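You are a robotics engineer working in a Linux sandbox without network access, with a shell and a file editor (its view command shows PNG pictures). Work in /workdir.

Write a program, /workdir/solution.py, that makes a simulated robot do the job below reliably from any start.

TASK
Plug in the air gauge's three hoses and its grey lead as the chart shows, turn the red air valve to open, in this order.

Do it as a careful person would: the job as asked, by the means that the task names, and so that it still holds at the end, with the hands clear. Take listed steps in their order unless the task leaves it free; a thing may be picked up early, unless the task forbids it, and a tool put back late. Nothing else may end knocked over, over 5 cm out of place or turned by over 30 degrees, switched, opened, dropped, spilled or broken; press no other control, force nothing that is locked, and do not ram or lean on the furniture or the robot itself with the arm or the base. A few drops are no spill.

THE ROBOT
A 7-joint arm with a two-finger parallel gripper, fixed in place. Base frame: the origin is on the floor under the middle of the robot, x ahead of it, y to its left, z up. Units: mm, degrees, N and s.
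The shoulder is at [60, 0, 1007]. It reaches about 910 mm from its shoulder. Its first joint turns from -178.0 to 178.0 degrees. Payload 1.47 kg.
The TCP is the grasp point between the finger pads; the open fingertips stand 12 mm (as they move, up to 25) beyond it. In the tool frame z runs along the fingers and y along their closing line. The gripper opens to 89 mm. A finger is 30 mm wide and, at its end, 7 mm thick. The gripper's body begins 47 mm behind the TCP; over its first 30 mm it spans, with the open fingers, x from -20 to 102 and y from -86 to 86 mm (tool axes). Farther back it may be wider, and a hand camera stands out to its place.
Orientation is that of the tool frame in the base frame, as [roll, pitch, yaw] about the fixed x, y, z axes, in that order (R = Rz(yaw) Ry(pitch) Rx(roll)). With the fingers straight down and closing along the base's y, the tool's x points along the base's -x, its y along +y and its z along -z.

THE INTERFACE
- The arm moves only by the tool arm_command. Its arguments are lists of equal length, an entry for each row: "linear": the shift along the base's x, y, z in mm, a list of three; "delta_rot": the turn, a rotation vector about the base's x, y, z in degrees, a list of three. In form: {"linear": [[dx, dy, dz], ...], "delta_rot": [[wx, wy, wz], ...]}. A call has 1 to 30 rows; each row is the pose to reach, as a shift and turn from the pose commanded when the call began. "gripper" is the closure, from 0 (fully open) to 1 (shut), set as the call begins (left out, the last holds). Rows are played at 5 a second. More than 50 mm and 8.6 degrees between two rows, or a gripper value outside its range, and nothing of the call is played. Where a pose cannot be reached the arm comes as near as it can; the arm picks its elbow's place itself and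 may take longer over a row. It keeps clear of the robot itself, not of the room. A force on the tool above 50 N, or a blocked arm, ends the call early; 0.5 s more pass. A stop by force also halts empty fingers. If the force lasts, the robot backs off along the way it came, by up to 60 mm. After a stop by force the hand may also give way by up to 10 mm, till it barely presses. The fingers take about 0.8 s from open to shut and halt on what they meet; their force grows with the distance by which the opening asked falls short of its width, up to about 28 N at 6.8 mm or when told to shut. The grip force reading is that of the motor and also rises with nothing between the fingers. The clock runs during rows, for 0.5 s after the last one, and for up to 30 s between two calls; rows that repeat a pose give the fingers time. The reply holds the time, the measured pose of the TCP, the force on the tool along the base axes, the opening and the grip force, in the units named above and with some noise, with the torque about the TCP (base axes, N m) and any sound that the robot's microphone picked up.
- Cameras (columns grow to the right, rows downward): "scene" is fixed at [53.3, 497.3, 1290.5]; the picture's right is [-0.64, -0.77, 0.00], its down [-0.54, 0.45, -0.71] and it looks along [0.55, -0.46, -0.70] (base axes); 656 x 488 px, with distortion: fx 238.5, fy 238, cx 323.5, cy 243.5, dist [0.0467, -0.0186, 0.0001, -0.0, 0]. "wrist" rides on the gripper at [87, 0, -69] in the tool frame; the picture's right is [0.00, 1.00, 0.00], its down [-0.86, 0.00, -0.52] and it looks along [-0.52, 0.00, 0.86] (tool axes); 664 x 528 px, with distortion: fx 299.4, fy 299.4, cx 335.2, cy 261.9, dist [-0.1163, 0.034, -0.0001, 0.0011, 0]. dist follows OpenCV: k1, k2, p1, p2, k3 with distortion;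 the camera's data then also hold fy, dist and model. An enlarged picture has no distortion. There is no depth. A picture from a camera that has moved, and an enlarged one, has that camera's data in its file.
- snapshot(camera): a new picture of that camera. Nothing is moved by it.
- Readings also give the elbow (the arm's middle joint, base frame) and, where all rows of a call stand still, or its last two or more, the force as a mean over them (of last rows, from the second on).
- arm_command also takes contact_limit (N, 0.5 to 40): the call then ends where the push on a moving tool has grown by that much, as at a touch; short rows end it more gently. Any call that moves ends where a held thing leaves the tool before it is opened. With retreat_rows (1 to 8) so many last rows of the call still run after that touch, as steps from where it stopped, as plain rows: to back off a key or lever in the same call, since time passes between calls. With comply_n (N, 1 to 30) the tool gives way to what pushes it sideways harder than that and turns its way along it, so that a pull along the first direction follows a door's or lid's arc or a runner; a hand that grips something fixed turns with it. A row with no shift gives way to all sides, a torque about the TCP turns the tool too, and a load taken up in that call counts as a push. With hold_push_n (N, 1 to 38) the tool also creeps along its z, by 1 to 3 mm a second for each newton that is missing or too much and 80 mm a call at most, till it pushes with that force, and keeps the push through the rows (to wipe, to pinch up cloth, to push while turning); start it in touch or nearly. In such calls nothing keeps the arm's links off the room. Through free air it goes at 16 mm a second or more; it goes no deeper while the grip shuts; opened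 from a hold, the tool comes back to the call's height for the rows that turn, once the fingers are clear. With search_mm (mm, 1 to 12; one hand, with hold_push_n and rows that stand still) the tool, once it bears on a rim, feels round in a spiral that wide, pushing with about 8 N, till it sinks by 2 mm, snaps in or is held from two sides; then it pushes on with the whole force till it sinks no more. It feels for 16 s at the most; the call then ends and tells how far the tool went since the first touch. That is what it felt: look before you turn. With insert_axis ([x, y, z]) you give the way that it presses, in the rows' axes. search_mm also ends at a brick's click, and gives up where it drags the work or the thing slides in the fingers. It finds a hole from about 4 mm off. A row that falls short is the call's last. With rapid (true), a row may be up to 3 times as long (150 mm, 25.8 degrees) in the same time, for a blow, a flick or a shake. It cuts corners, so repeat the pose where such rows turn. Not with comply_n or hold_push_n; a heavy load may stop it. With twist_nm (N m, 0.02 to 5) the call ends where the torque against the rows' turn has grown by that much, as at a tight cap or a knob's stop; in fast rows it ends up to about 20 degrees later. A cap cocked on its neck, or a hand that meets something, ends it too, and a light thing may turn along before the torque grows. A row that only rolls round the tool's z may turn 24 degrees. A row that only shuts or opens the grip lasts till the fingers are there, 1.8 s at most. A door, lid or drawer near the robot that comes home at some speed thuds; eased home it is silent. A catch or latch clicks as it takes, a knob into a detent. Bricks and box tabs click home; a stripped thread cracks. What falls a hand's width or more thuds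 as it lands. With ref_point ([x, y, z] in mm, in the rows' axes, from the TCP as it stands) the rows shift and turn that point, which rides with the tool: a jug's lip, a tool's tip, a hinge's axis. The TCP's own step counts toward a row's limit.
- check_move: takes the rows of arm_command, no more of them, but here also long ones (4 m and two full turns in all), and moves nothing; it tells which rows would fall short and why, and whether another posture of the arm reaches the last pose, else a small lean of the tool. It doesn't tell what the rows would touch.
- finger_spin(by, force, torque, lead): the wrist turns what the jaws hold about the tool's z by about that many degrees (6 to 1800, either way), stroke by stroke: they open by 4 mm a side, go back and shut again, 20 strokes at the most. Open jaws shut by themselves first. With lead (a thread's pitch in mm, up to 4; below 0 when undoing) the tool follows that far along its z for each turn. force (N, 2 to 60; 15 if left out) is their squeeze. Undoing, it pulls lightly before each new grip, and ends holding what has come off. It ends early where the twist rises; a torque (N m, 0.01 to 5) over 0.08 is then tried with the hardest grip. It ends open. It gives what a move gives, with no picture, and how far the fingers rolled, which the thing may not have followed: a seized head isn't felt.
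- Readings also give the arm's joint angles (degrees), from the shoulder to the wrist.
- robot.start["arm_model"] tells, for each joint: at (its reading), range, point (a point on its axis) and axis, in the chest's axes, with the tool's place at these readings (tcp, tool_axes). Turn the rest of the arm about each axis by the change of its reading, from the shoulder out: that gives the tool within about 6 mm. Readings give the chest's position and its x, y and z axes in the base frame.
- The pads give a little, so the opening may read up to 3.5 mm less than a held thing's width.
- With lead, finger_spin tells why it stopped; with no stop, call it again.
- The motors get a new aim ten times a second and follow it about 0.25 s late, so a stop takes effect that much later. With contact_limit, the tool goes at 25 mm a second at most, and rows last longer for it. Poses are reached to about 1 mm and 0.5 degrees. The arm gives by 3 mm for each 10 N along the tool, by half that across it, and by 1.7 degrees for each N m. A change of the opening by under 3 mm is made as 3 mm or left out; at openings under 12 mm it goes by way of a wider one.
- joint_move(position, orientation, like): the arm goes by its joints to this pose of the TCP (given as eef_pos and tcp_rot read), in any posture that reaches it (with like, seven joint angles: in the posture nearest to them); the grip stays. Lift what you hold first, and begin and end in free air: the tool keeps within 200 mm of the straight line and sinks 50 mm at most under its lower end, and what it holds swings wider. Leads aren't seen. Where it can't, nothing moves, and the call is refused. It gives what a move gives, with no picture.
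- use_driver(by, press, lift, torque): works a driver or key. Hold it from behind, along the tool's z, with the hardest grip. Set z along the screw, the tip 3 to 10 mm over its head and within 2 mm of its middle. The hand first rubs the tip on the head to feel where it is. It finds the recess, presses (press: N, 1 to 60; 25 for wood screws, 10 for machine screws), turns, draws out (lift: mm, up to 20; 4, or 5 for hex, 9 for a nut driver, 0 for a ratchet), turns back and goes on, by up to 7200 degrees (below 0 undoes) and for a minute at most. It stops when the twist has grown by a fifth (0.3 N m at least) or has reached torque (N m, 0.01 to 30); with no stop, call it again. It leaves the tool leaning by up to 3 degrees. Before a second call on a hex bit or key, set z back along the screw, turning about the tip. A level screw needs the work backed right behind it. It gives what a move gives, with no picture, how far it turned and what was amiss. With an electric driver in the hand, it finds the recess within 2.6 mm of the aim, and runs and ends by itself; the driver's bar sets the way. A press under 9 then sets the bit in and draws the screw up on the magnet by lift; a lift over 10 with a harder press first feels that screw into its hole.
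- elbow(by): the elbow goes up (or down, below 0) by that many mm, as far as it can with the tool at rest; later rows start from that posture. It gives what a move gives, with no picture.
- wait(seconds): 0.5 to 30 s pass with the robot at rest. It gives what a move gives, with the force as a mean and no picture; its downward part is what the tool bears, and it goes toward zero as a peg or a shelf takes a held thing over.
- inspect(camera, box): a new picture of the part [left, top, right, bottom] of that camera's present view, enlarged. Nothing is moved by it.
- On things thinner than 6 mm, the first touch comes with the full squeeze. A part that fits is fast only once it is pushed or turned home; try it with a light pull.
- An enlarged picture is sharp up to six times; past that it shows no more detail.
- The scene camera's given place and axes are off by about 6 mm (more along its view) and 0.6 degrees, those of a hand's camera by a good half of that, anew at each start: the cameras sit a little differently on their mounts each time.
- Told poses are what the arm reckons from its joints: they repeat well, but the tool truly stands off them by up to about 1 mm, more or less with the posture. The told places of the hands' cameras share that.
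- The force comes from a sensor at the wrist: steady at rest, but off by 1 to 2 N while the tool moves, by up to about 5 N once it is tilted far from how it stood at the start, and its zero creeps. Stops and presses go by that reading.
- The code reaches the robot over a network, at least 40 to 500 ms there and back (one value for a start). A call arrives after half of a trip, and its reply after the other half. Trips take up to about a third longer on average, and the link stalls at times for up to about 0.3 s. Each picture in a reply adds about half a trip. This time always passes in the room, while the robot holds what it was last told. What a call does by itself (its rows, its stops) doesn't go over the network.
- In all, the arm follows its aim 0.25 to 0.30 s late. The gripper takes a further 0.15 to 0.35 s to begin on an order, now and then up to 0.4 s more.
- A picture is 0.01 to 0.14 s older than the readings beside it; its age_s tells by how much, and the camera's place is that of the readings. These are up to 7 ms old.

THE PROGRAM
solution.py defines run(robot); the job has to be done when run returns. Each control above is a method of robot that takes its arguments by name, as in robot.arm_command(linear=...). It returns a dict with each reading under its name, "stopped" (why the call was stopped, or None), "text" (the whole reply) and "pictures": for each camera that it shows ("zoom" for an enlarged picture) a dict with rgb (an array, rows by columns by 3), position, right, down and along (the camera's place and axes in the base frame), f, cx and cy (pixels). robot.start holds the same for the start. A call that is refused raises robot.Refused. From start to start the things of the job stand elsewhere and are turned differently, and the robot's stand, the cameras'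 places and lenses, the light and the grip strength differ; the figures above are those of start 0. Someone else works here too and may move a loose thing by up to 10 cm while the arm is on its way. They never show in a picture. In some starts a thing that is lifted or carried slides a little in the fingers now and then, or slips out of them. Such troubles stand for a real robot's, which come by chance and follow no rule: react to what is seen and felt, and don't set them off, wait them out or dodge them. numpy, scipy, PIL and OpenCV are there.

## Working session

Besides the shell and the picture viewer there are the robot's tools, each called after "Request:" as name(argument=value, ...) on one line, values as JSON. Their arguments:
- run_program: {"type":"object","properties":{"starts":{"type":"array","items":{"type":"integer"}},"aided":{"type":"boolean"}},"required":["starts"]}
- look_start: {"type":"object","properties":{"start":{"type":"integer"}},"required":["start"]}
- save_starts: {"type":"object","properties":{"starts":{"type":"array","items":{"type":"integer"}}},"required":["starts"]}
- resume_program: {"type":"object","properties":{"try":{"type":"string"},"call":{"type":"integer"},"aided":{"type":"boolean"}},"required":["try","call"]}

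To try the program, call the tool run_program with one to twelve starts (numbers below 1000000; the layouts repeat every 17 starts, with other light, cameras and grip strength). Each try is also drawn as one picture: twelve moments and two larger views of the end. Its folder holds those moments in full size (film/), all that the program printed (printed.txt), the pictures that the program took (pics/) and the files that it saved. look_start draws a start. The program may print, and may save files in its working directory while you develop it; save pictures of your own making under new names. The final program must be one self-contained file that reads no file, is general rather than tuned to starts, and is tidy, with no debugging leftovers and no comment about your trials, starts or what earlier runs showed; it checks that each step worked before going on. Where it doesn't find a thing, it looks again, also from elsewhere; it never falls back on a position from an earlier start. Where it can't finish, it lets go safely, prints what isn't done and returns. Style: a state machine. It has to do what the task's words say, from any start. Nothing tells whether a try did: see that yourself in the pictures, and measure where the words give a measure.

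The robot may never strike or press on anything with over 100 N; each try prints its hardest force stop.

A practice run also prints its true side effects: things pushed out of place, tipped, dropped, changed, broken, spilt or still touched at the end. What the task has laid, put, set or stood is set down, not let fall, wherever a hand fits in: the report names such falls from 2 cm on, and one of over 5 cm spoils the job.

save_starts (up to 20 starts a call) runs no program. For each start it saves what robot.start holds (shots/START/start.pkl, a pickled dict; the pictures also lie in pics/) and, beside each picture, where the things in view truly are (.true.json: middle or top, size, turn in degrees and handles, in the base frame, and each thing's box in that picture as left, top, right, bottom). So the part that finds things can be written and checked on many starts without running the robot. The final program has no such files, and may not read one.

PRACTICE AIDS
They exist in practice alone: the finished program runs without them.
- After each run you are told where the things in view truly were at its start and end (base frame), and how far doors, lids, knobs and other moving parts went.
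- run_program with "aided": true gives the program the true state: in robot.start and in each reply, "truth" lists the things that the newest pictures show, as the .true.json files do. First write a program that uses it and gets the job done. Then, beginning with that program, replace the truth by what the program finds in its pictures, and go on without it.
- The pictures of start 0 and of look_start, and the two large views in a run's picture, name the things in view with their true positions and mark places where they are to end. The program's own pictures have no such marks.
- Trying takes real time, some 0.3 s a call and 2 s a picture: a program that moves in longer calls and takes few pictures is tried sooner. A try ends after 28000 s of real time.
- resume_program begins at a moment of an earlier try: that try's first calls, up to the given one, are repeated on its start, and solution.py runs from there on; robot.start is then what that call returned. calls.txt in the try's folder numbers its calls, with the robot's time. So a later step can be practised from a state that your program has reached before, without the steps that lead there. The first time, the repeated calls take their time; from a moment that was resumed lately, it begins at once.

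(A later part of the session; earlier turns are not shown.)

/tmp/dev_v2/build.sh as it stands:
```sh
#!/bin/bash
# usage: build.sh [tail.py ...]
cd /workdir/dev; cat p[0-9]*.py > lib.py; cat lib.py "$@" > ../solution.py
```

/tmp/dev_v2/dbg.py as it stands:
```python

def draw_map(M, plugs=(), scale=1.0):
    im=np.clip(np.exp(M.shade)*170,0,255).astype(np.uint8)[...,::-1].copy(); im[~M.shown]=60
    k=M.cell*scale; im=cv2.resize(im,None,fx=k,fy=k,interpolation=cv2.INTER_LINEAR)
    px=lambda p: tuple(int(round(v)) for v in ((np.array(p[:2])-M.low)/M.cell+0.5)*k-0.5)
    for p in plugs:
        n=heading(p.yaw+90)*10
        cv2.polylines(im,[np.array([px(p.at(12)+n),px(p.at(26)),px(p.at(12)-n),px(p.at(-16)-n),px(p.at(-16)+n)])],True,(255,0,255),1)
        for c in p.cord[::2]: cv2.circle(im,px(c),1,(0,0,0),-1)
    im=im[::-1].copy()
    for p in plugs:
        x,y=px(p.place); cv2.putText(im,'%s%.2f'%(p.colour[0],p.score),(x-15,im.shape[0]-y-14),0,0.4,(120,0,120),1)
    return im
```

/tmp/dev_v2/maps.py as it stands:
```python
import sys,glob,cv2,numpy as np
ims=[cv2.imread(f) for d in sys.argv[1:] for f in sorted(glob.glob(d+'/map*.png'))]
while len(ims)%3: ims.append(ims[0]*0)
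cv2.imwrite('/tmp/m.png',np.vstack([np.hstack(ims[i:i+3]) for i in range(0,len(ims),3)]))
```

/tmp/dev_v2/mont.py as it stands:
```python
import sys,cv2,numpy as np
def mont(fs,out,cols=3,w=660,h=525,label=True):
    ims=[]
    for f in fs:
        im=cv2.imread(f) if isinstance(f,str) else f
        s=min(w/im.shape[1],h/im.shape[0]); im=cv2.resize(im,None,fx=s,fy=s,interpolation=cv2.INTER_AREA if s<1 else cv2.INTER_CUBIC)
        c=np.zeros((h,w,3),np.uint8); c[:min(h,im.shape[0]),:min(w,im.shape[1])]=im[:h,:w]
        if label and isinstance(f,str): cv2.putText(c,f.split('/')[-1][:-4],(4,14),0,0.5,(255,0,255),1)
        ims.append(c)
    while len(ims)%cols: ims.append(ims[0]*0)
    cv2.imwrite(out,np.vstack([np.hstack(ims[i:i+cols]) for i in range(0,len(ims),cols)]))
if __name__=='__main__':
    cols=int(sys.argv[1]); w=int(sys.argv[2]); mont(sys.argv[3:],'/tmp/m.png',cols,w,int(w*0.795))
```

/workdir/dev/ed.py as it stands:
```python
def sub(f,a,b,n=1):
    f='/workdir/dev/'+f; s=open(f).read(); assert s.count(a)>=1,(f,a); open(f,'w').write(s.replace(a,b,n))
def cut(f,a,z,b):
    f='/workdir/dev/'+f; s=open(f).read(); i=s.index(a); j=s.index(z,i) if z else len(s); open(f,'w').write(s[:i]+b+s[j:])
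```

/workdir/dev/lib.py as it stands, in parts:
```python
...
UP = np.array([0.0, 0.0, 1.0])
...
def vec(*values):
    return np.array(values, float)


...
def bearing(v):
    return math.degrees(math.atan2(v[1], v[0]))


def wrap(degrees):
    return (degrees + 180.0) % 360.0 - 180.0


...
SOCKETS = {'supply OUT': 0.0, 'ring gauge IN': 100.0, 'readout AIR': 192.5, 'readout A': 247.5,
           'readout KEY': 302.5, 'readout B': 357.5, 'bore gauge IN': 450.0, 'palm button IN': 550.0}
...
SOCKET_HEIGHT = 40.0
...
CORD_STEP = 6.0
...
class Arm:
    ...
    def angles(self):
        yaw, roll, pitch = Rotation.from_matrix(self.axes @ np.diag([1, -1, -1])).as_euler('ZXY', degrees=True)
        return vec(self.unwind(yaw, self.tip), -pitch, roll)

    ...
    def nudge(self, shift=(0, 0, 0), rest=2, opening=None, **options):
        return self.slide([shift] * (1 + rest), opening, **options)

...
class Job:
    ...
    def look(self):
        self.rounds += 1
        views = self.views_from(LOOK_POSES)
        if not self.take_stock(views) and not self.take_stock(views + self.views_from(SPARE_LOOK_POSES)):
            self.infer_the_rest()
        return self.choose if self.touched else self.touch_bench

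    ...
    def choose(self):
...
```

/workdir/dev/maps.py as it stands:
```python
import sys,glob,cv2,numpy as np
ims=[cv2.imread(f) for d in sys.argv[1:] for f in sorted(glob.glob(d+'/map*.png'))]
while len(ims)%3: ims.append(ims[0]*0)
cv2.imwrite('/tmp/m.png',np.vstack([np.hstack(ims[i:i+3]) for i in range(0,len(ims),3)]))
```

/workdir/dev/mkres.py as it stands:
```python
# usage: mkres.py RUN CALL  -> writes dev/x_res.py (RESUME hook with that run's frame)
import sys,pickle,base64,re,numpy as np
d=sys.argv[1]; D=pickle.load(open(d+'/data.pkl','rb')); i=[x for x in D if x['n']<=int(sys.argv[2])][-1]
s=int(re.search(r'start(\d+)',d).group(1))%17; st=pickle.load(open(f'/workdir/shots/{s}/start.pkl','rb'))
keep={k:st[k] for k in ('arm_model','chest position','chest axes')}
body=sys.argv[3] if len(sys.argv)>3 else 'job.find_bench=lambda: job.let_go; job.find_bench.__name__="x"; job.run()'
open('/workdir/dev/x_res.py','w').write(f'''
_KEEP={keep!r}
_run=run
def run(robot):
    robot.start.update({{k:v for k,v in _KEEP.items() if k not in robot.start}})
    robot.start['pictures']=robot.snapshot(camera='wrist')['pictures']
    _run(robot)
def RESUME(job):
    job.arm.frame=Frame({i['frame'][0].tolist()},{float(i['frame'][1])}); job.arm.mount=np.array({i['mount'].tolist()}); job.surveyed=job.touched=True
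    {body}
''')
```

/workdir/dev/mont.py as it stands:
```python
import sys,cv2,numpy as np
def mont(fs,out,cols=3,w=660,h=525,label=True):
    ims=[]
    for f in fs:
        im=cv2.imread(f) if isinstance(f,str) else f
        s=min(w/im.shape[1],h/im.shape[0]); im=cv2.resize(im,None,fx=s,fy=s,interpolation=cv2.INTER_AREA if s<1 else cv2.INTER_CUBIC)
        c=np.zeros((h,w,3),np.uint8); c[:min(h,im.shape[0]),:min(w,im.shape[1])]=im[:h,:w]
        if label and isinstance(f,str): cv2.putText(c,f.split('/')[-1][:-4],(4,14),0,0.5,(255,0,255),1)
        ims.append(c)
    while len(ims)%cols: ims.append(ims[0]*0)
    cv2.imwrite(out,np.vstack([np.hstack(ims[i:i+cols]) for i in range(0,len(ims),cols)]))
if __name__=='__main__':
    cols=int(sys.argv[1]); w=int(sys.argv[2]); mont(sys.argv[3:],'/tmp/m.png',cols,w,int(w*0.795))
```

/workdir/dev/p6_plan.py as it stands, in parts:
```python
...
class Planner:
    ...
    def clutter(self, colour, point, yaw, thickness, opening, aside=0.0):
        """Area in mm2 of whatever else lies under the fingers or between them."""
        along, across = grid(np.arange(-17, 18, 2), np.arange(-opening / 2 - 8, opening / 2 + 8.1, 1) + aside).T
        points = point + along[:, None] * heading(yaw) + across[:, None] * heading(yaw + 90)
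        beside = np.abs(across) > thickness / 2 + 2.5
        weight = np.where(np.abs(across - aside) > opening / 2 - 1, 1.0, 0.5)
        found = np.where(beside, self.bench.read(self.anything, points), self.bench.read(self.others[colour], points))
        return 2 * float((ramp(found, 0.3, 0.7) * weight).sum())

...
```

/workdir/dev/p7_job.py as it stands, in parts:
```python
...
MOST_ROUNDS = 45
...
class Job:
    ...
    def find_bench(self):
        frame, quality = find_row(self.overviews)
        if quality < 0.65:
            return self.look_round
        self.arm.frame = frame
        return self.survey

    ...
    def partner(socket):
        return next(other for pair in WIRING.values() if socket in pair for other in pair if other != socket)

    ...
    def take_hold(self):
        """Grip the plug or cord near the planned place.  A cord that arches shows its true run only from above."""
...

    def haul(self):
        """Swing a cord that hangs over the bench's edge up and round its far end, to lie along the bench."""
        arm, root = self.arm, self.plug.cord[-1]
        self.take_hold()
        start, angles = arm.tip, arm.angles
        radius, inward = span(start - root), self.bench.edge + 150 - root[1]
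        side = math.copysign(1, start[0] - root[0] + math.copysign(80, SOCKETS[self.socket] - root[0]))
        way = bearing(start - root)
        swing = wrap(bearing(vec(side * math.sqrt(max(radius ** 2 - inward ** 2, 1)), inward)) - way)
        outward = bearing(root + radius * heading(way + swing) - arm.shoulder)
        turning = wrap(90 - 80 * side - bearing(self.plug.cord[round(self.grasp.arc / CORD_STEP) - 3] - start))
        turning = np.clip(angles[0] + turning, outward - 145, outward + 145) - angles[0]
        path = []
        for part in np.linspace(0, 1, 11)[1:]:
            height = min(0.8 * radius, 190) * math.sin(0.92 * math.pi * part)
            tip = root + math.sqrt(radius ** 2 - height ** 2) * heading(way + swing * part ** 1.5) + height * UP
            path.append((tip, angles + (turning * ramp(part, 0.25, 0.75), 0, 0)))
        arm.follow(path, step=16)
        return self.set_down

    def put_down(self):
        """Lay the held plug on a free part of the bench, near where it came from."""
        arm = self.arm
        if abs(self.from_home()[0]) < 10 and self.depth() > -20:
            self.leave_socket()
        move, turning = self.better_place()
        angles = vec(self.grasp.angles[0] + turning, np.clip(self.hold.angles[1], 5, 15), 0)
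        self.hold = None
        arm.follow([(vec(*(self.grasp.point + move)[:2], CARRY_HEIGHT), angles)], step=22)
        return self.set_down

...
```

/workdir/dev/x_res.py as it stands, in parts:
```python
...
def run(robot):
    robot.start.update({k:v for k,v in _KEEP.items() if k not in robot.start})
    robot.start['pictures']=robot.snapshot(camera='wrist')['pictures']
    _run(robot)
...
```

```bash
cd /workdir; python3 dev/maps.py runs/019_start22; grep -A12 "== haul" runs/019_start22/log.txt | cut -c1-170
```

```text
== haul bore gauge IN yellow [281 -473] -96 arc 216.0 [89 0 0] open 18 clutter 2
  #15 t243 [302.3 -298.1 95.1] [88.6 12.0 0.3] F [0.1 0.1 0.3] w 18.5  J [38 -21 -40 156 -8 32 -38] 
  #18 t245 [303.0 -231.4 23.9] [88.4 -0.0 0.1] F [-0.3 0.3 0.2] w 18.5  J [46 11 -35 140 12 32 -42] 
  #19 t246 [303.1 -231.6 24.1] [88.3 0.1 0.0] F [-0.4 0.3 0.0] w 18.5  J [46 11 -35 140 12 32 -42] 
  #20 t249 [302.9 -232.6 0.1] [88.3 0.1 0.0] F [-0.2 -0.1 0.3] w 18.5  J [44 15 -32 140 17 28 -46] stopped in row 11: the force on the tool changed by as much 
  #21 t251 [302.8 -232.7 0.1] [88.3 0.1 0.0] F [-0.2 -0.2 -0.1] w 3.5  J [44 15 -32 140 17 28 -46] 
  #22 t258 [519.6 -132.0 74.9] [188.2 -0.2 -0.2] F [-1.1 0.5 -0.5] w 3.5  J [16 41 -23 83 18 59 -154] 
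  #23 t259 [541.0 -109.9 42.4] [188.1 0.2 0.1] F [-1.9 0.1 -0.5] w 3.5  J [13 51 -21 71 18 62 -153] 
== set_down
  #24 t260 [541.4 -110.1 32.4] [188.2 0.2 0.1] F [-1.4 0.4 -0.6] w 3.5  J [13 52 -20 72 18 60 -153] 
  #25 t261 [541.4 -110.1 32.4] [188.2 0.2 0.1] F [-1.4 0.4 -0.6] w 3.5  J [13 52 -20 72 18 60 -153] 
  #26 t264 [540.4 -109.5 1.8] [188.2 0.2 0.1] F [0.6 -0.1 0.8] w 3.5  J [12 54 -19 72 19 57 -153] 
== let_go
--
== haul bore gauge IN yellow [581 -403] -45 arc 228.0 [111 0 0] open 18 clutter 0
  #43 t290 [427.8 -282.6 95.5] [111.1 12.0 -0.2] F [1.3 -0.5 0.6] w 17.5  J [16 7 -27 130 22 43 -93] 
  #46 t292 [410.5 -218.7 23.4] [110.3 -0.0 0.2] F [1.4 -0.7 0.1] w 17.5  J [25 23 -24 122 15 38 -75] 
  #47 t293 [410.7 -219.0 23.6] [110.3 0.1 0.2] F [1.4 -0.8 0.2] w 17.5  J [25 23 -24 122 15 38 -75] 
  #48 t296 [410.4 -219.4 -0.0] [110.3 -0.0 0.2] F [-0.2 -0.1 0.5] w 17.5  J [23 26 -22 122 17 35 -77] stopped in row 12: the force on the tool changed by as much 
  #49 t298 [410.4 -219.5 -0.0] [110.3 0.1 0.2] F [0.0 -0.1 0.1] w 3.1  J [23 26 -22 122 17 35 -77] 
  #50 t305 [521.8 -112.3 52.1] [190.1 -0.1 0.2] F [-3.0 0.9 -0.6] w 3.1  J [8 45 -11 78 9 58 -150] 
  #51 t306 [527.9 -108.9 39.7] [189.9 -0.1 0.1] F [-4.1 1.8 -0.5] w 3.1  J [8 47 -10 76 9 58 -150] 
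== set_down
  #52 t307 [527.9 -108.8 39.4] [189.9 -0.1 0.1] F [-4.1 1.4 -0.7] w 3.1  J [8 47 -10 76 9 58 -150] 
  #53 t310 [528.8 -109.7 2.7] [189.7 -0.1 0.1] F [1.6 -0.8 1.1] w 3.1  J [7 50 -10 76 9 54 -150] 
== let_go
  #54 t312 [529.0 -109.6 2.4] [189.6 -0.1 0.2] F [3.6 -1.1 0.9] w 18.5  J [7 50 -10 76 9 54 -149] 
```

View /tmp/m.png

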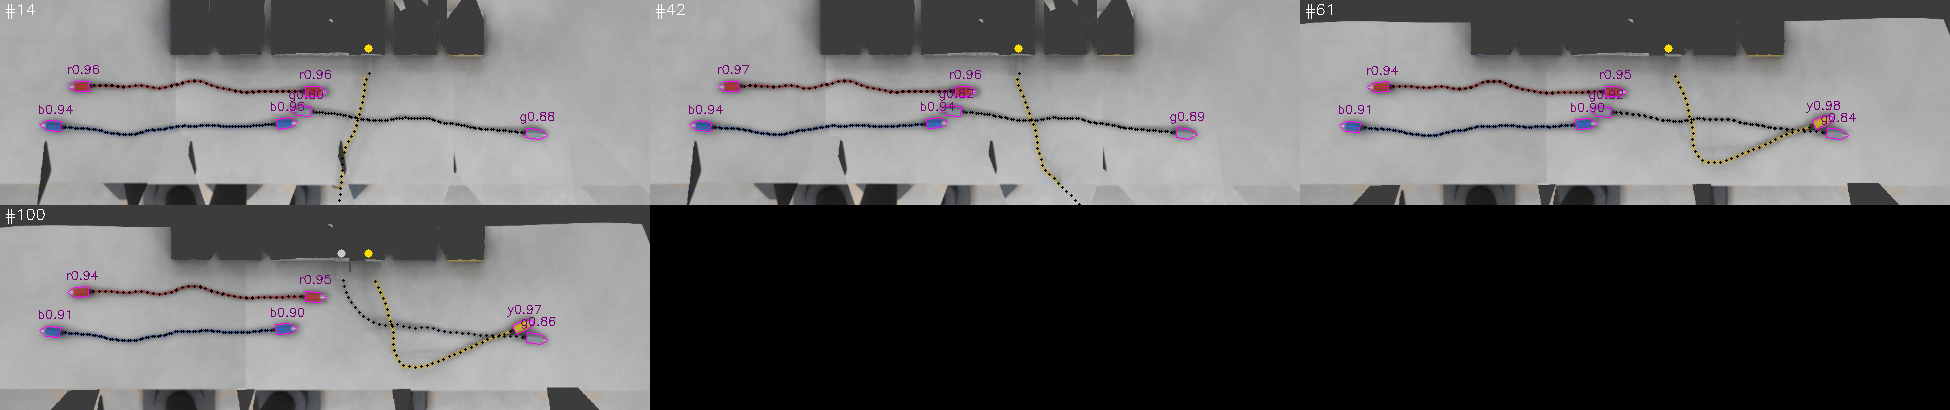

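```bash
cd /workdir && python3 dev/mkres.py runs/018_start22 130 'DOIT(job)' && cat >> dev/x_res.py <<'E'
def DOIT(job):
    a=job.arm; n=[0]
    def shot():
        im=a.robot.inspect(camera='scene',box=[250,150,560,380])['pictures']['zoom']['rgb']; cv2.imwrite('s%02d.png'%n[0],im[...,::-1]); n[0]+=1
    job.look(); st=job.choose(); f=a.follow
    def follow(path,**k):
        if len(path)<8: return f(path,**k)
        for i in range(0,len(path),2): f(path[i:i+2],**k); shot()
        return True
    a.follow=follow
    st=st(); st=st(); shot(); st=st(); shot(); a.nudge(rest=10); shot()
E
dev/build.sh dbg.py x_full.py x_res.py
```

```text
(no output)
```

Request:
resume_program(try="018_start22", call=130)

```text
start 22: the program ran to its end; ended at 274 s after 41 calls; force stops 0; side effects: none; picture: runs/020_start22/film.png
truly, at the start (base frame, mm): blue hose middle [355.0, 249.0, 743.0]; blue hose plug middle [168.0, 390.0, 747.0], turned 52.0 degrees; blue hose plug middle [547.0, 114.0, 747.0], turned 53.0 degrees; red hose middle [410.0, 340.0, 743.0]; red hose plug middle [234.0, 494.0, 747.0], turned 49.0 degrees; red hose plug middle [585.0, 185.0, 747.0], turned 49.0 degrees; yellow hose middle [557.0, 81.0, 743.0]; yellow hose plug middle [432.0, 279.0, 747.0], turned 32.0 degrees; yellow hose plug middle [682.0, -117.0, 747.0], turned 32.0 degrees; grey lead middle [644.0, 34.0, 743.0]; grey lead plug middle [495.0, 214.0, 747.0], turned 40.0 degrees; grey lead plug middle [794.0, -146.0, 747.0], turned 40.0 degrees; red air valve middle [485.0, 522.0, 825.0], turned to 0.0 degrees (shut 0.0, open 90.0)
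truly, at the end (base frame, mm): blue hose middle [280.0, 377.0, 743.0]; blue hose plug middle [118.0, 545.0, 747.0], turned 40.0 degrees; blue hose plug middle [453.0, 220.0, 747.0], turned 49.0 degrees; red hose middle [379.0, 395.0, 743.0]; red hose plug middle [215.0, 561.0, 747.0], turned 47.0 degrees; red hose plug middle [540.0, 225.0, 747.0], turned 44.0 degrees; yellow hose middle [561.0, 13.0, 725.0]; yellow hose plug middle [662.0, 191.0, 780.0], turned -43.0 degrees; yellow hose plug middle [510.0, -66.0, 553.0], turned -62.0 degrees; grey lead middle [644.0, 34.0, 743.0]; grey lead plug middle [495.0, 214.0, 747.0], turned 40.0 degrees; grey lead plug middle [794.0, -146.0, 747.0], turned 40.0 degrees; red air valve middle [485.0, 522.0, 825.0], turned to 0.0 degrees (shut 0.0, open 90.0)
truly, parts that move: red air valve turns from 0 (shut) to 90 (open) degrees: 0 at the start, 0 to 0 on the way, 0 at the end
```

```bash
cd /workdir && python3 dev/mont.py 4 480 runs/020_start22/s0*.png
```

```text
(no output)
```

View /tmp/m.png

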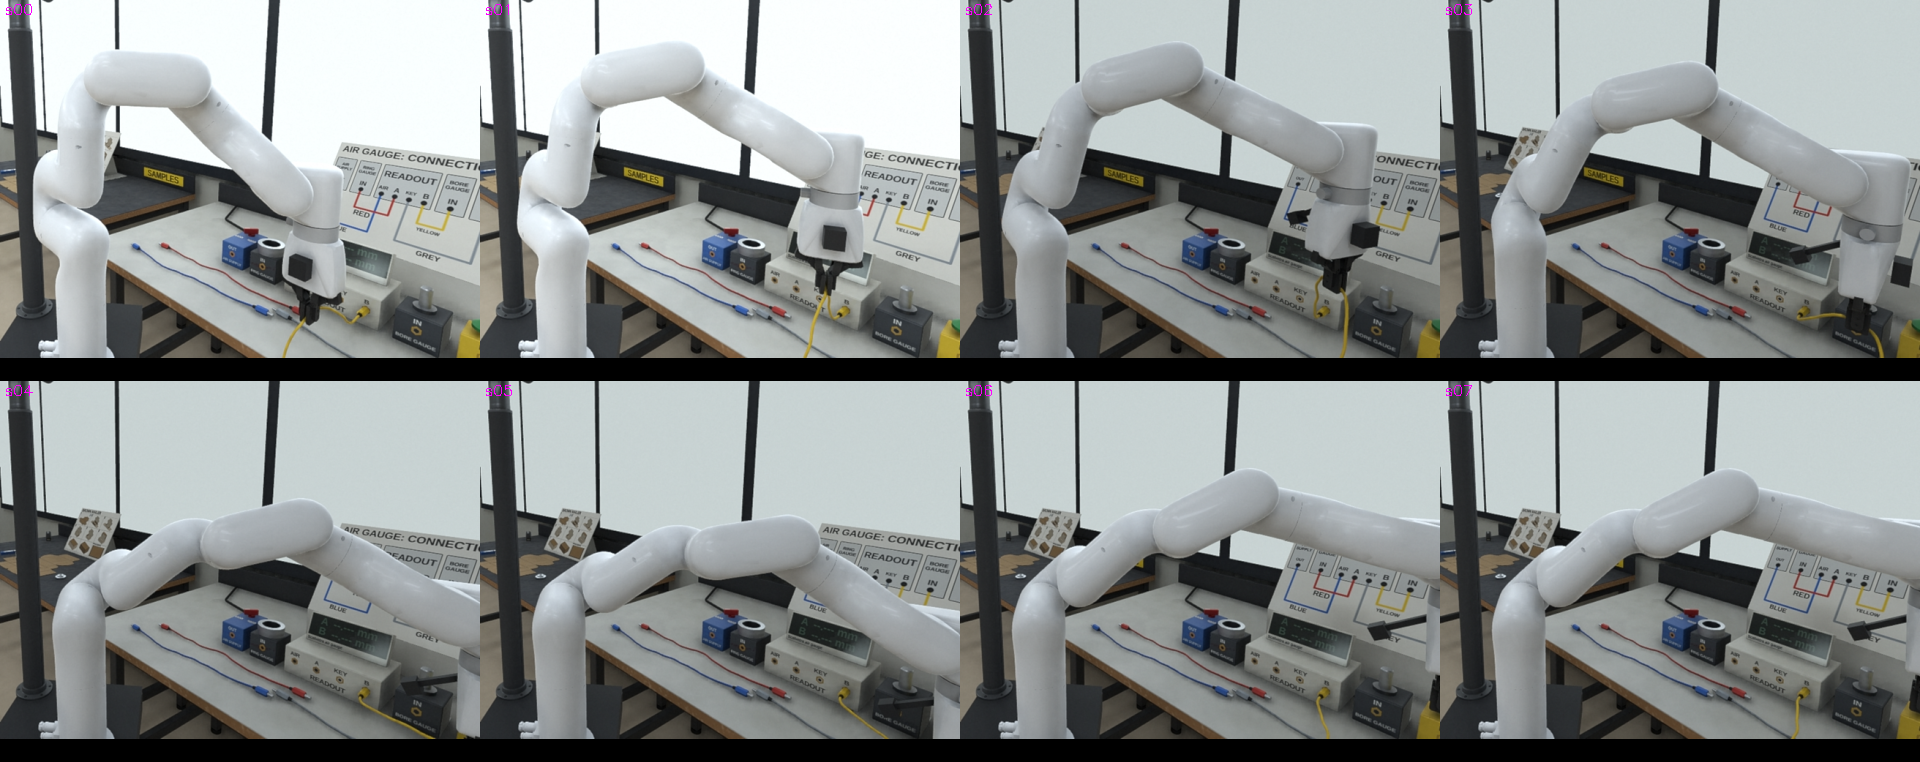

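```bash
cd /workdir && python3 - <<'E'
import sys; sys.path.insert(0,'dev')
from ed import *
sub('p6_plan.py',"weight = np.where(np.abs(across - aside) > opening / 2 - 1, 1.0, 0.5)","weight = np.where(np.abs(across - aside) > opening / 2 - 1, 1.0, 0.5) * (points[:, 1] > self.bench.edge + 3)")
sub('x_res.py',"box=[250,150,560,380]","box=[380,260,656,488]")
E
dev/build.sh dbg.py x_full.py x_res.py
```

```text
(no output)
```

Request:
resume_program(try="018_start22", call=130)

```text
start 22: the program ran to its end; ended at 275 s after 41 calls; force stops 0; side effects: none; picture: runs/021_start22/film.png
truly, at the start (base frame, mm): blue hose middle [355.0, 249.0, 743.0]; blue hose plug middle [168.0, 390.0, 747.0], turned 52.0 degrees; blue hose plug middle [547.0, 114.0, 747.0], turned 53.0 degrees; red hose middle [410.0, 340.0, 743.0]; red hose plug middle [234.0, 494.0, 747.0], turned 49.0 degrees; red hose plug middle [585.0, 185.0, 747.0], turned 49.0 degrees; yellow hose middle [557.0, 81.0, 743.0]; yellow hose plug middle [432.0, 279.0, 747.0], turned 32.0 degrees; yellow hose plug middle [682.0, -117.0, 747.0], turned 32.0 degrees; grey lead middle [644.0, 34.0, 743.0]; grey lead plug middle [495.0, 214.0, 747.0], turned 40.0 degrees; grey lead plug middle [794.0, -146.0, 747.0], turned 40.0 degrees; red air valve middle [485.0, 522.0, 825.0], turned to 0.0 degrees (shut 0.0, open 90.0)
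truly, at the end (base frame, mm): blue hose middle [280.0, 377.0, 743.0]; blue hose plug middle [453.0, 220.0, 747.0], turned 49.0 degrees; red hose middle [379.0, 395.0, 743.0]; red hose plug middle [215.0, 561.0, 747.0], turned 47.0 degrees; red hose plug middle [540.0, 225.0, 747.0], turned 44.0 degrees; yellow hose middle [560.0, 13.0, 725.0]; yellow hose plug middle [662.0, 191.0, 780.0], turned -43.0 degrees; yellow hose plug middle [515.0, -75.0, 553.0], turned -61.0 degrees; grey lead middle [644.0, 34.0, 743.0]; grey lead plug middle [495.0, 214.0, 747.0], turned 40.0 degrees; grey lead plug middle [794.0, -146.0, 747.0], turned 40.0 degrees; red air valve middle [485.0, 522.0, 825.0], turned to 0.0 degrees (shut 0.0, open 90.0)
truly, parts that move: red air valve turns from 0 (shut) to 90 (open) degrees: 0 at the start, 0 to 0 on the way, 0 at the end
```

```bash
cd /workdir && python3 dev/mont.py 4 480 runs/021_start22/s0*.png;  grep -A16 "== haul" runs/021_start22/log.txt | cut -c1-110
```

```text
== haul bore gauge IN yellow [275 -473] -97 arc 204.0 [87 0 0] open 18 clutter 0
  #15 t243 [300.0 -309.5 94.4] [86.5 11.8 0.0] F [-0.2 0.2 -0.1] w 18.5  J [36 -23 -39 158 -12 32 -34] 
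  #18 t244 [302.2 -244.8 24.2] [86.9 -0.0 0.0] F [-0.4 0.4 0.2] w 18.5  J [46 9 -36 142 10 31 -40] 
  #19 t246 [302.3 -244.8 24.1] [86.9 0.1 0.0] F [-0.5 0.3 0.1] w 18.5  J [46 9 -36 142 10 31 -40] 
  #20 t248 [302.9 -243.8 0.2] [86.9 0.1 0.0] F [0.1 0.3 0.2] w 18.5  J [44 14 -32 142 16 27 -45] stopped in ro
  #21 t251 [302.8 -243.9 0.2] [86.9 0.1 0.0] F [0.1 -0.0 -0.1] w 3.5  J [44 14 -32 142 16 27 -45] 
  #22 t253 [333.6 -228.4 95.9] [86.9 0.1 0.0] F [0.1 -0.2 -0.7] w 3.5  J [44 3 -37 133 3 44 -37] 
  #24 t255 [373.7 -182.1 158.6] [117.0 0.1 0.2] F [0.5 -0.1 -0.6] w 3.5  J [40 10 -34 115 7 58 -70] 
  #26 t258 [412.0 -157.0 169.9] [157.9 0.1 -0.4] F [-0.3 -0.1 -1.4] w 3.5  J [33 17 -31 103 10 62 -115] 
  #28 t260 [480.4 -158.4 128.3] [188.1 0.2 0.2] F [-0.6 0.4 -1.5] w 3.5  J [21 29 -25 93 13 61 -152] 
  #30 t262 [553.1 -109.2 45.5] [188.1 0.1 0.0] F [-1.3 -0.1 -0.8] w 3.5  J [12 53 -21 67 19 63 -154] 
== set_down
  #32 t264 [553.1 -109.5 30.9] [188.1 0.1 0.0] F [-0.8 0.3 -0.5] w 3.5  J [12 54 -21 68 19 62 -154] 
  #33 t265 [553.3 -109.4 31.3] [188.1 0.1 0.0] F [-0.8 0.3 -0.2] w 3.5  J [12 54 -21 68 19 62 -154] 
  #34 t267 [552.4 -109.3 2.2] [188.1 0.1 0.0] F [-0.1 0.0 0.3] w 3.5  J [11 56 -20 68 19 59 -154] 
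== let_go
  #36 t269 [553.5 -109.7 2.7] [188.1 0.1 0.0] F [0.6 -0.5 -0.2] w 17.8  J [11 56 -20 68 19 59 -154] 
```

View /tmp/m.png

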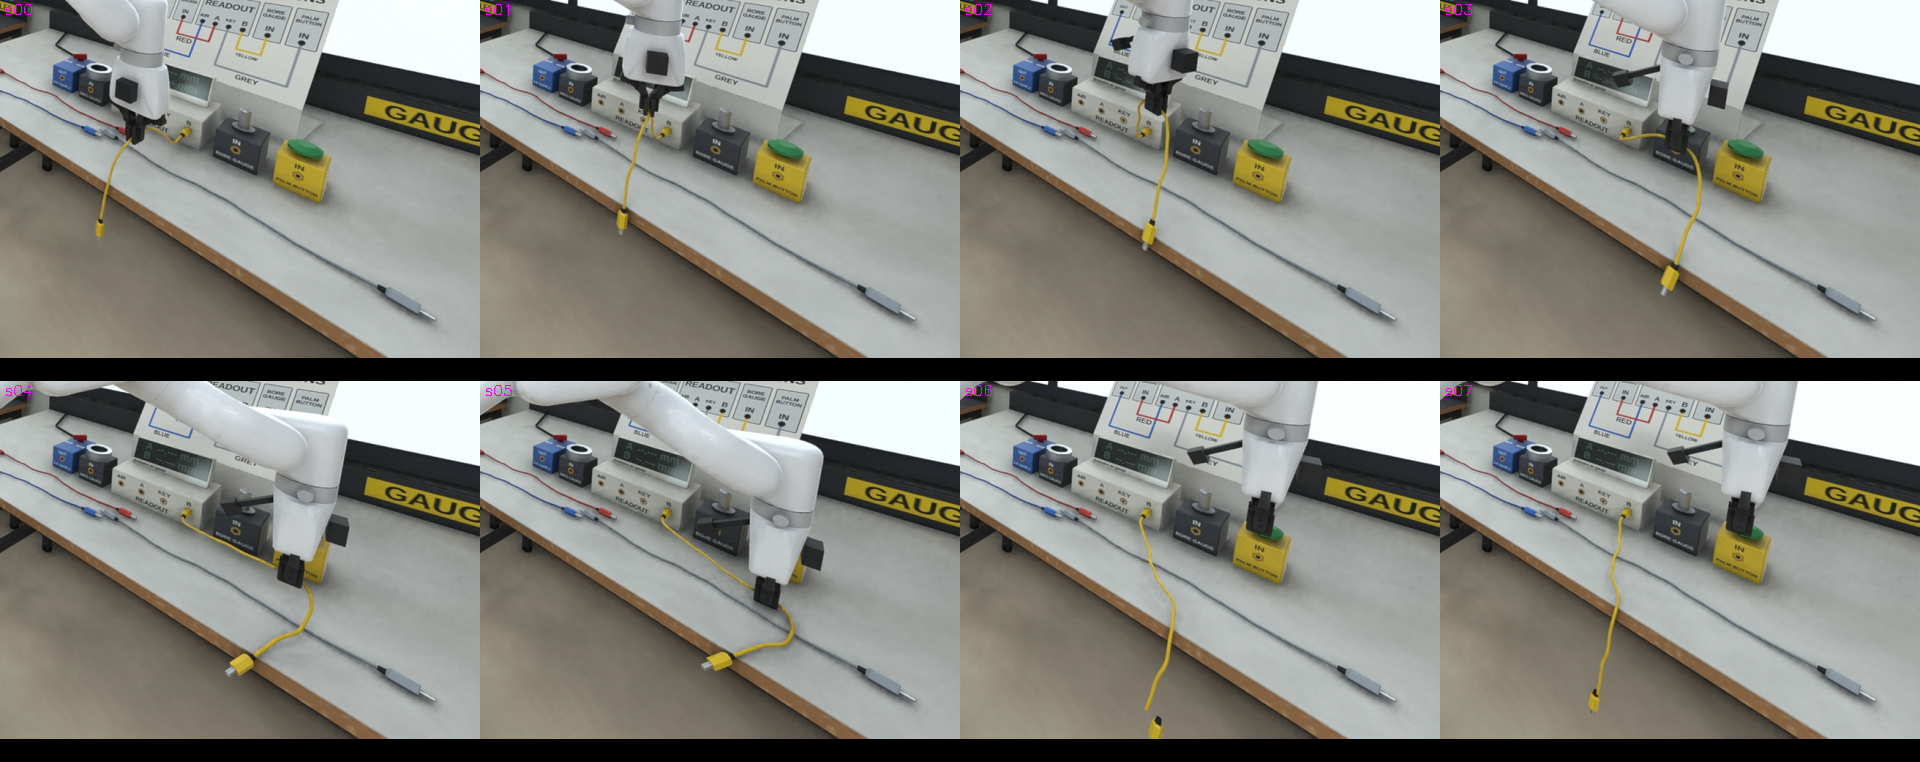

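```bash
cd /workdir && python3 - <<'E'
import sys; sys.path.insert(0,'dev')
from ed import *
cut('p7_job.py',"    def haul(self):","    def put_down(self):",
'''    def haul(self):
        """Lift a cord that hangs over the bench's edge till its plug is clear, and lay it along the bench."""
        arm, lane = self.arm, self.bench.edge + 150
        root = vec(*self.plug.cord[-1, :2], SOCKET_HEIGHT * (self.partner(self.socket) in self.gaps))
        self.take_hold()
        start, (aside, _, _) = arm.tip, arm.tip - root
        scope = math.sqrt(max((0.95 * np.linalg.norm(start - root)) ** 2 - (lane - root[1]) ** 2, 80 ** 2))
        rise = min(scope, self.grasp.arc + 70 - root[2], 230 - root[2])
        leeway = math.sqrt(scope ** 2 - rise ** 2)
        side = math.copysign(1, aside + math.copysign(80, SOCKETS[self.socket] - root[0]))
        top = vec(root[0] + np.clip(aside, -leeway, leeway), lane, root[2] + rise)
        end = vec(root[0] + 0.9 * side * scope, lane, 35)
        turning = wrap(90 - 80 * side - bearing(self.plug.cord[round(self.grasp.arc / CORD_STEP) - 3] - start))
        outward = bearing(end - arm.shoulder)
        turned = vec(np.clip(arm.angles[0] + turning, outward - 145, outward + 145), 0, 0)
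        arm.follow([(start + (top - start) * (0.3, 0.3, 0.65), arm.angles), (top, arm.angles)], contact_limit=7.0)
        top = arm.tip - 8 * UP
        arm.follow([(top, turned), (top + (end - top) * (0.6, 1, 0.4), turned), (end, turned)], step=14)
        return self.set_down

''')
cut('x_res.py',"    def follow(path","    a.follow=follow",'''    def follow(path,**k):
        if not('contact_limit' in k or k.get('step')==14): return f(path,**k)
        for p in path: f([p],**k); shot()
        return True
''')
E
dev/build.sh dbg.py x_full.py x_res.py
```

```text
(no output)
```

Request:
resume_program(try="018_start22", call=130)

```text
start 22: the program ran to its end; ended at 285 s after 40 calls; force stops 0; side effects: none; picture: runs/022_start22/film.png
truly, at the start (base frame, mm): blue hose middle [355.0, 249.0, 743.0]; blue hose plug middle [168.0, 390.0, 747.0], turned 52.0 degrees; blue hose plug middle [547.0, 114.0, 747.0], turned 53.0 degrees; red hose middle [410.0, 340.0, 743.0]; red hose plug middle [234.0, 494.0, 747.0], turned 49.0 degrees; red hose plug middle [585.0, 185.0, 747.0], turned 49.0 degrees; yellow hose middle [557.0, 81.0, 743.0]; yellow hose plug middle [432.0, 279.0, 747.0], turned 32.0 degrees; yellow hose plug middle [682.0, -117.0, 747.0], turned 32.0 degrees; grey lead middle [644.0, 34.0, 743.0]; grey lead plug middle [495.0, 214.0, 747.0], turned 40.0 degrees; grey lead plug middle [794.0, -146.0, 747.0], turned 40.0 degrees; red air valve middle [485.0, 522.0, 825.0], turned to 0.0 degrees (shut 0.0, open 90.0)
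truly, at the end (base frame, mm): blue hose middle [280.0, 377.0, 743.0]; blue hose plug middle [453.0, 220.0, 747.0], turned 49.0 degrees; red hose middle [379.0, 395.0, 743.0]; red hose plug middle [215.0, 561.0, 747.0], turned 47.0 degrees; red hose plug middle [540.0, 225.0, 747.0], turned 44.0 degrees; yellow hose middle [666.0, 34.0, 773.0]; yellow hose plug middle [661.0, 190.0, 780.0], turned -45.0 degrees; yellow hose plug middle [552.0, -10.0, 747.0], turned 73.0 degrees; grey lead middle [645.0, 34.0, 743.0]; grey lead plug middle [496.0, 214.0, 747.0], turned 41.0 degrees; grey lead plug middle [794.0, -147.0, 747.0], turned 40.0 degrees; red air valve middle [485.0, 522.0, 825.0], turned to 0.0 degrees (shut 0.0, open 90.0)
truly, parts that move: red air valve turns from 0 (shut) to 90 (open) degrees: 0 at the start, 0 to 0 on the way, 0 at the end
```

```bash
cd /workdir && python3 dev/mont.py 4 480 runs/022_start22/s0*.png;  grep -A16 "== haul" runs/022_start22/log.txt | cut -c1-130
```

```text
== haul bore gauge IN yellow [276 -473] -97 arc 204.0 [88 0 0] open 18 clutter 0
  #15 t243 [301.9 -310.1 95.3] [87.7 12.1 -0.2] F [-0.2 0.1 0.3] w 18.5  J [36 -24 -40 158 -12 32 -36] 
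  #18 t245 [302.6 -244.2 23.3] [87.9 -0.2 0.2] F [0.0 0.3 0.0] w 18.5  J [47 10 -37 142 11 31 -42] 
  #19 t246 [302.7 -244.3 23.3] [87.9 -0.2 0.2] F [0.0 0.3 -0.0] w 18.5  J [47 10 -37 142 11 31 -42] 
  #20 t249 [303.3 -244.7 0.4] [87.8 -0.2 0.2] F [-0.5 -0.3 -0.3] w 18.5  J [45 14 -34 142 17 28 -46] stopped in row 11: the force 
  #21 t251 [303.3 -244.8 0.3] [87.9 -0.2 0.2] F [-0.6 -0.3 -0.4] w 3.5  J [45 14 -34 142 17 28 -46] 
  #22 t258 [309.6 -204.1 149.1] [87.8 -0.2 0.2] F [0.3 1.7 -3.3] w 3.8  J [48 -2 -36 128 -1 54 -31] 
  #24 t263 [319.9 -129.3 211.9] [87.8 -0.3 0.2] F [0.9 1.7 -6.5] w 3.8  J [47 9 -34 106 6 67 -32] stopped in row 3: the force on t
  #26 t267 [321.1 -129.0 202.8] [189.9 -0.2 0.1] F [3.9 4.7 -10.9] w 3.8  J [37 9 -23 107 4 65 -132] 
  #28 t270 [445.6 -112.2 139.7] [190.0 0.4 0.0] F [-0.4 -0.6 0.2] w 3.8  J [26 30 -26 89 14 64 -148] 
  #30 t274 [530.7 -111.0 35.0] [189.5 0.2 -0.2] F [-0.4 -0.6 -0.2] w 3.5  J [15 50 -23 75 20 59 -156] 
== set_down
  #32 t275 [530.6 -111.1 35.1] [189.5 0.2 -0.2] F [-0.4 -0.5 -0.2] w 3.5  J [15 50 -23 75 20 59 -156] 
  #33 t278 [530.9 -111.3 2.4] [189.5 0.2 -0.2] F [-0.3 0.4 0.9] w 3.8  J [15 52 -22 76 21 56 -156] 
== let_go
  #35 t280 [530.8 -111.3 2.3] [189.5 0.2 -0.2] F [-0.2 0.3 0.6] w 17.8  J [15 52 -22 76 21 56 -156] 
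  #36 t282 [531.0 -111.1 150.0] [189.5 0.2 -0.2] F [-0.6 0.3 0.0] w 17.8  J [15 43 -24 67 17 73 -153] 
```

View /tmp/m.png

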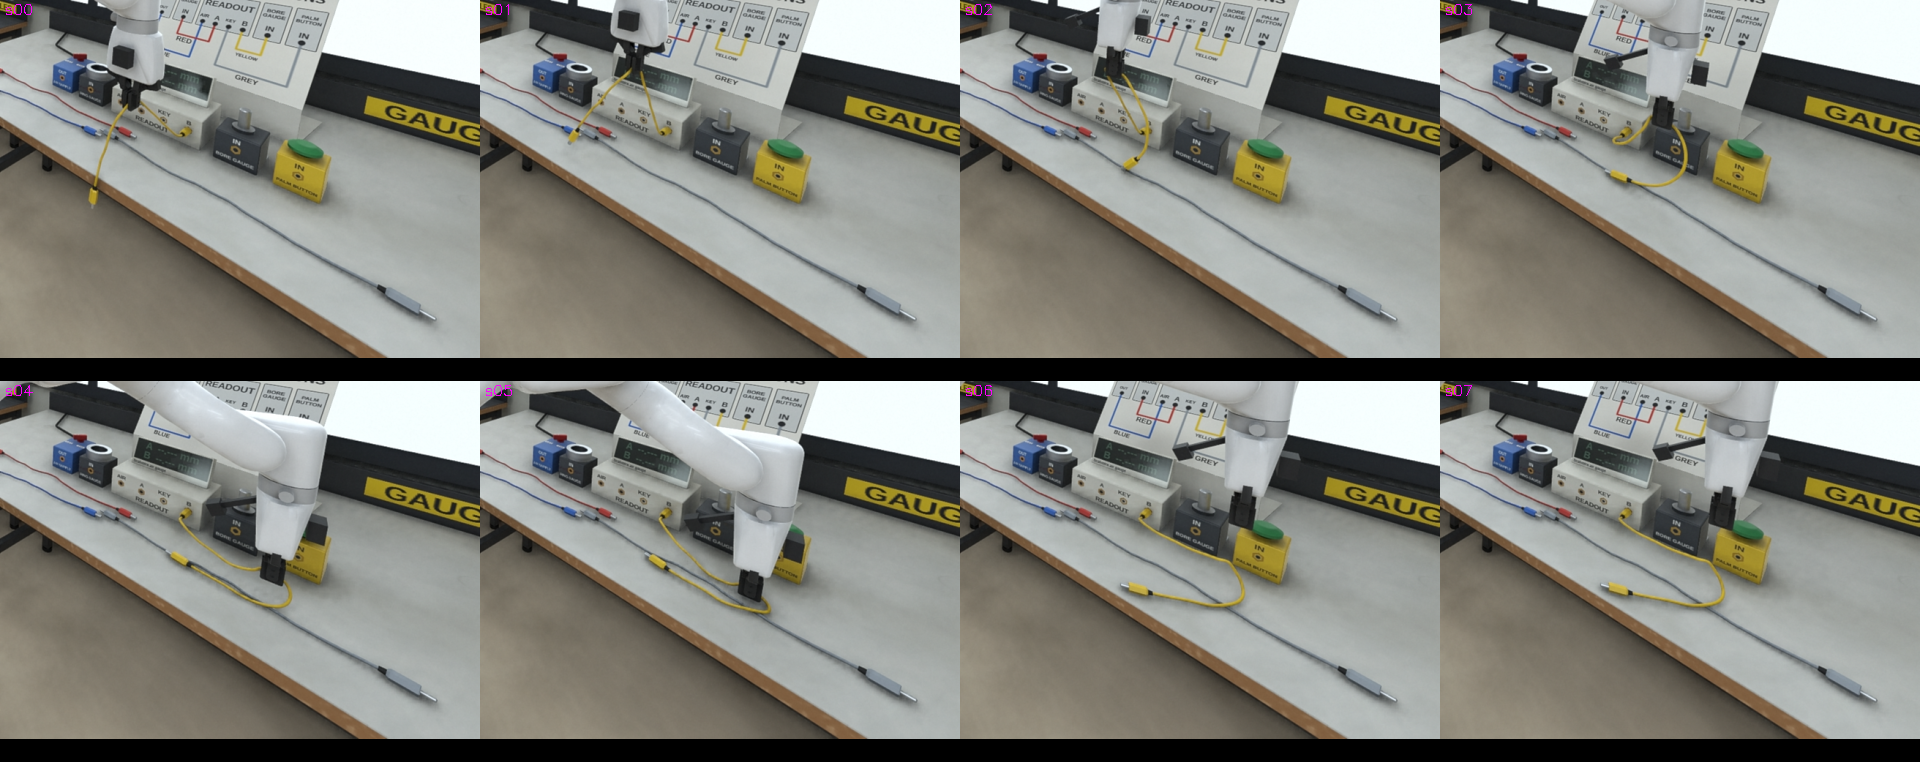

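```bash
cd /workdir && python3 - <<'E'
import sys; sys.path.insert(0,'dev')
from ed import *
cut('p7_job.py',"    def haul(self):","    def put_down(self):",
'''    def haul(self):
        """Lift a cord that hangs over the bench's edge till its plug is clear, and trail the plug onto the bench."""
        arm, lane, arc = self.arm, self.bench.edge + 170, self.grasp.arc
        root = vec(*self.plug.cord[-1, :2], SOCKET_HEIGHT * (self.partner(self.socket) in self.gaps))
        self.take_hold()
        start, angles = arm.tip, arm.angles
        scope = math.sqrt(max((0.93 * np.linalg.norm(start - root)) ** 2 - (lane - root[1]) ** 2, 80 ** 2))
        rise = min(scope, arc + 70 - root[2], 230 - root[2])
        leeway = math.sqrt(scope ** 2 - rise ** 2)
        top = vec(root[0] + np.clip(start[0] - root[0], -leeway, leeway), lane, root[2] + rise)
        trail = math.copysign(0.6 * arc, SOCKETS[self.partner(self.socket)] - SOCKETS[self.socket])
        arm.follow([(start + (top - start) * (0.4, 0.4, 0.65), angles), (top, angles)], contact_limit=7.0)
        arm.follow([(vec(top[0] + trail, lane, 35), angles)], step=14)
        return self.set_down

''')
cut('x_res.py',"    st=st(); st=st()",None,'''    st=st(); st=st(); shot(); st=st(); shot(); a.follow=f
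    global MOST_ROUNDS; MOST_ROUNDS=3; job.find_bench=lambda: job.look; job.find_bench.__name__="x"; job.run(); shot()
''')
E
dev/build.sh dbg.py x_full.py x_res.py
```

```text
(no output)
```

Request:
resume_program(try="018_start22", call=130)

```text
start 22: the program ran to its end; ended at 375 s after 90 calls; force stops 0; side effects: none; picture: runs/023_start22/film.png
truly, at the start (base frame, mm): blue hose middle [355.0, 249.0, 743.0]; blue hose plug middle [168.0, 390.0, 747.0], turned 52.0 degrees; blue hose plug middle [547.0, 114.0, 747.0], turned 53.0 degrees; red hose middle [410.0, 340.0, 743.0]; red hose plug middle [234.0, 494.0, 747.0], turned 49.0 degrees; red hose plug middle [585.0, 185.0, 747.0], turned 49.0 degrees; yellow hose middle [557.0, 81.0, 743.0]; yellow hose plug middle [432.0, 279.0, 747.0], turned 32.0 degrees; yellow hose plug middle [682.0, -117.0, 747.0], turned 32.0 degrees; grey lead middle [644.0, 34.0, 743.0]; grey lead plug middle [495.0, 214.0, 747.0], turned 40.0 degrees; grey lead plug middle [794.0, -146.0, 747.0], turned 40.0 degrees; red air valve middle [485.0, 522.0, 825.0], turned to 0.0 degrees (shut 0.0, open 90.0)
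truly, at the end (base frame, mm): blue hose middle [279.0, 376.0, 743.0]; blue hose plug middle [453.0, 220.0, 747.0], turned 54.0 degrees; red hose middle [381.0, 394.0, 743.0]; red hose plug middle [216.0, 561.0, 747.0], turned 46.0 degrees; red hose plug middle [542.0, 224.0, 747.0], turned 43.0 degrees; yellow hose middle [521.0, 254.0, 774.0]; yellow hose plug middle [660.0, 190.0, 780.0], turned -44.0 degrees; yellow hose plug middle [348.0, 229.0, 748.0], turned 126.0 degrees; grey lead middle [653.0, 32.0, 743.0]; grey lead plug middle [504.0, 212.0, 747.0], turned 45.0 degrees; grey lead plug middle [798.0, -152.0, 747.0], turned 40.0 degrees; red air valve middle [485.0, 522.0, 825.0], turned to 0.0 degrees (shut 0.0, open 90.0)
truly, parts that move: red air valve turns from 0 (shut) to 90 (open) degrees: 0 at the start, 0 to 0 on the way, 0 at the end
not done: no plug is home in supply OUT
not done: no plug is home in ring gauge IN
not done: no plug is home in readout AIR
not done: no plug is home in readout A
not done: no plug is home in readout KEY
not done: no plug is home in bore gauge IN
not done: no plug is home in palm button IN
not done: the air valve is not open
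```

```bash
cd /workdir && python3 dev/mont.py 5 390 runs/023_start22/s0*.png runs/023_start22/map0[234].png;  grep -A12 "== haul" runs/023_start22/log.txt | cut -c1-130; python3 dev/ins.py runs/023_start22
```

```text
== haul bore gauge IN yellow [274 -472] -97 arc 204.0 [86 0 0] open 18 clutter 1
  #15 t244 [300.3 -309.7 94.8] [86.1 11.9 -0.1] F [-0.4 0.4 0.0] w 18.5  J [36 -24 -39 158 -12 32 -34] 
  #18 t246 [301.7 -244.3 23.3] [86.1 0.1 0.0] F [-0.8 -0.1 -0.1] w 18.5  J [46 9 -36 142 11 31 -40] 
  #19 t247 [303.1 -244.3 24.4] [86.1 0.1 0.0] F [-0.3 0.0 0.0] w 18.5  J [46 9 -36 142 10 31 -40] 
  #20 t248 [303.1 -244.2 24.4] [86.1 0.1 0.0] F [-0.2 -0.0 -0.0] w 18.5  J [46 9 -36 142 10 31 -40] 
  #21 t251 [302.2 -244.5 0.2] [86.1 0.1 0.0] F [-0.2 0.3 0.2] w 18.5  J [44 14 -33 142 16 27 -44] stopped in row 12: the force on 
  #22 t253 [302.2 -244.7 0.2] [86.1 0.1 0.0] F [-0.1 0.0 -0.1] w 3.5  J [44 14 -33 142 16 27 -44] 
  #23 t261 [306.1 -182.7 149.8] [86.1 0.1 0.0] F [0.0 -0.2 -0.8] w 3.5  J [47 2 -34 124 1 54 -29] 
  #25 t266 [312.0 -103.5 217.5] [86.0 -0.5 0.0] F [1.1 0.1 -6.4] w 3.8  J [46 13 -31 100 7 69 -29] stopped in row 3: the force on 
  #27 t270 [190.1 -92.0 36.7] [86.0 0.7 0.3] F [-0.0 -0.3 0.0] w 3.8  J [52 20 -22 122 12 39 -20] 
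== set_down
  #29 t272 [190.2 -91.9 36.8] [86.0 0.7 0.2] F [0.0 -0.3 -0.1] w 3.8  J [52 20 -22 122 12 39 -20] 
  #30 t275 [189.8 -91.4 3.7] [86.0 0.7 0.2] F [-0.0 0.3 1.3] w 3.8  J [52 25 -22 123 17 34 -23] stopped in row 12: the force on th
--
== haul bore gauge IN yellow [313 -458] -79 arc 192.0 [102 0 0] open 18 clutter 0
  #49 t302 [285.9 -307.8 95.3] [101.9 11.9 0.0] F [0.1 0.3 -0.1] w 17.8  J [60 -38 -64 156 -36 42 -30] 
  #52 t304 [272.2 -241.8 24.3] [102.0 0.2 0.0] F [-0.5 0.6 0.3] w 17.8  J [123 -14 -113 145 -24 32 -26] 
  #53 t304 [272.5 -244.1 24.0] [102.0 0.2 0.0] F [0.2 0.1 -0.4] w 17.8  J [123 -13 -112 145 -24 32 -27] 
  #54 t306 [272.6 -244.1 24.1] [102.0 0.2 0.0] F [0.2 0.1 -0.3] w 17.8  J [123 -13 -112 145 -24 32 -27] 
  #55 t308 [272.5 -243.1 1.2] [102.0 0.2 0.0] F [0.1 0.3 0.7] w 17.8  J [130 -18 -121 144 -33 30 -21] stopped in row 10: the force
  #56 t310 [272.4 -243.2 1.2] [102.0 0.2 0.0] F [-0.2 0.2 0.5] w 3.5  J [130 -18 -121 144 -33 30 -21] 
  #57 t321 [284.4 -122.9 200.7] [101.9 -0.4 0.1] F [2.1 2.7 -4.8] w 3.5  J [134 -18 -107 109 -19 67 -24] stopped in row 7: the for
  #58 t325 [170.7 -91.2 36.2] [101.9 0.5 0.0] F [0.3 0.5 -0.1] w 3.5  J [159 -33 -123 121 -38 46 2] 
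== set_down
  #59 t326 [170.6 -91.2 36.4] [101.9 0.5 0.1] F [0.3 0.5 0.2] w 3.5  J [159 -33 -123 121 -38 46 2] 
  #60 t329 [170.6 -90.9 5.4] [101.9 0.4 0.1] F [-0.6 -0.2 1.1] w 3.5  J [160 -37 -126 121 -44 44 6] stopped in row 11: the force o
== let_go
runs/023_start22
  #15 haul bore IN yellow [274 -472] -97 arc 204.0 [86 0 0]
  #49 haul bore IN yellow [313 -458] -79 arc 192.0 [102 0 0]
  #71 shift bore IN yellow [133 -253] -95 [85 9 0] move [12 64] 40.0 expect [150 -188]
```

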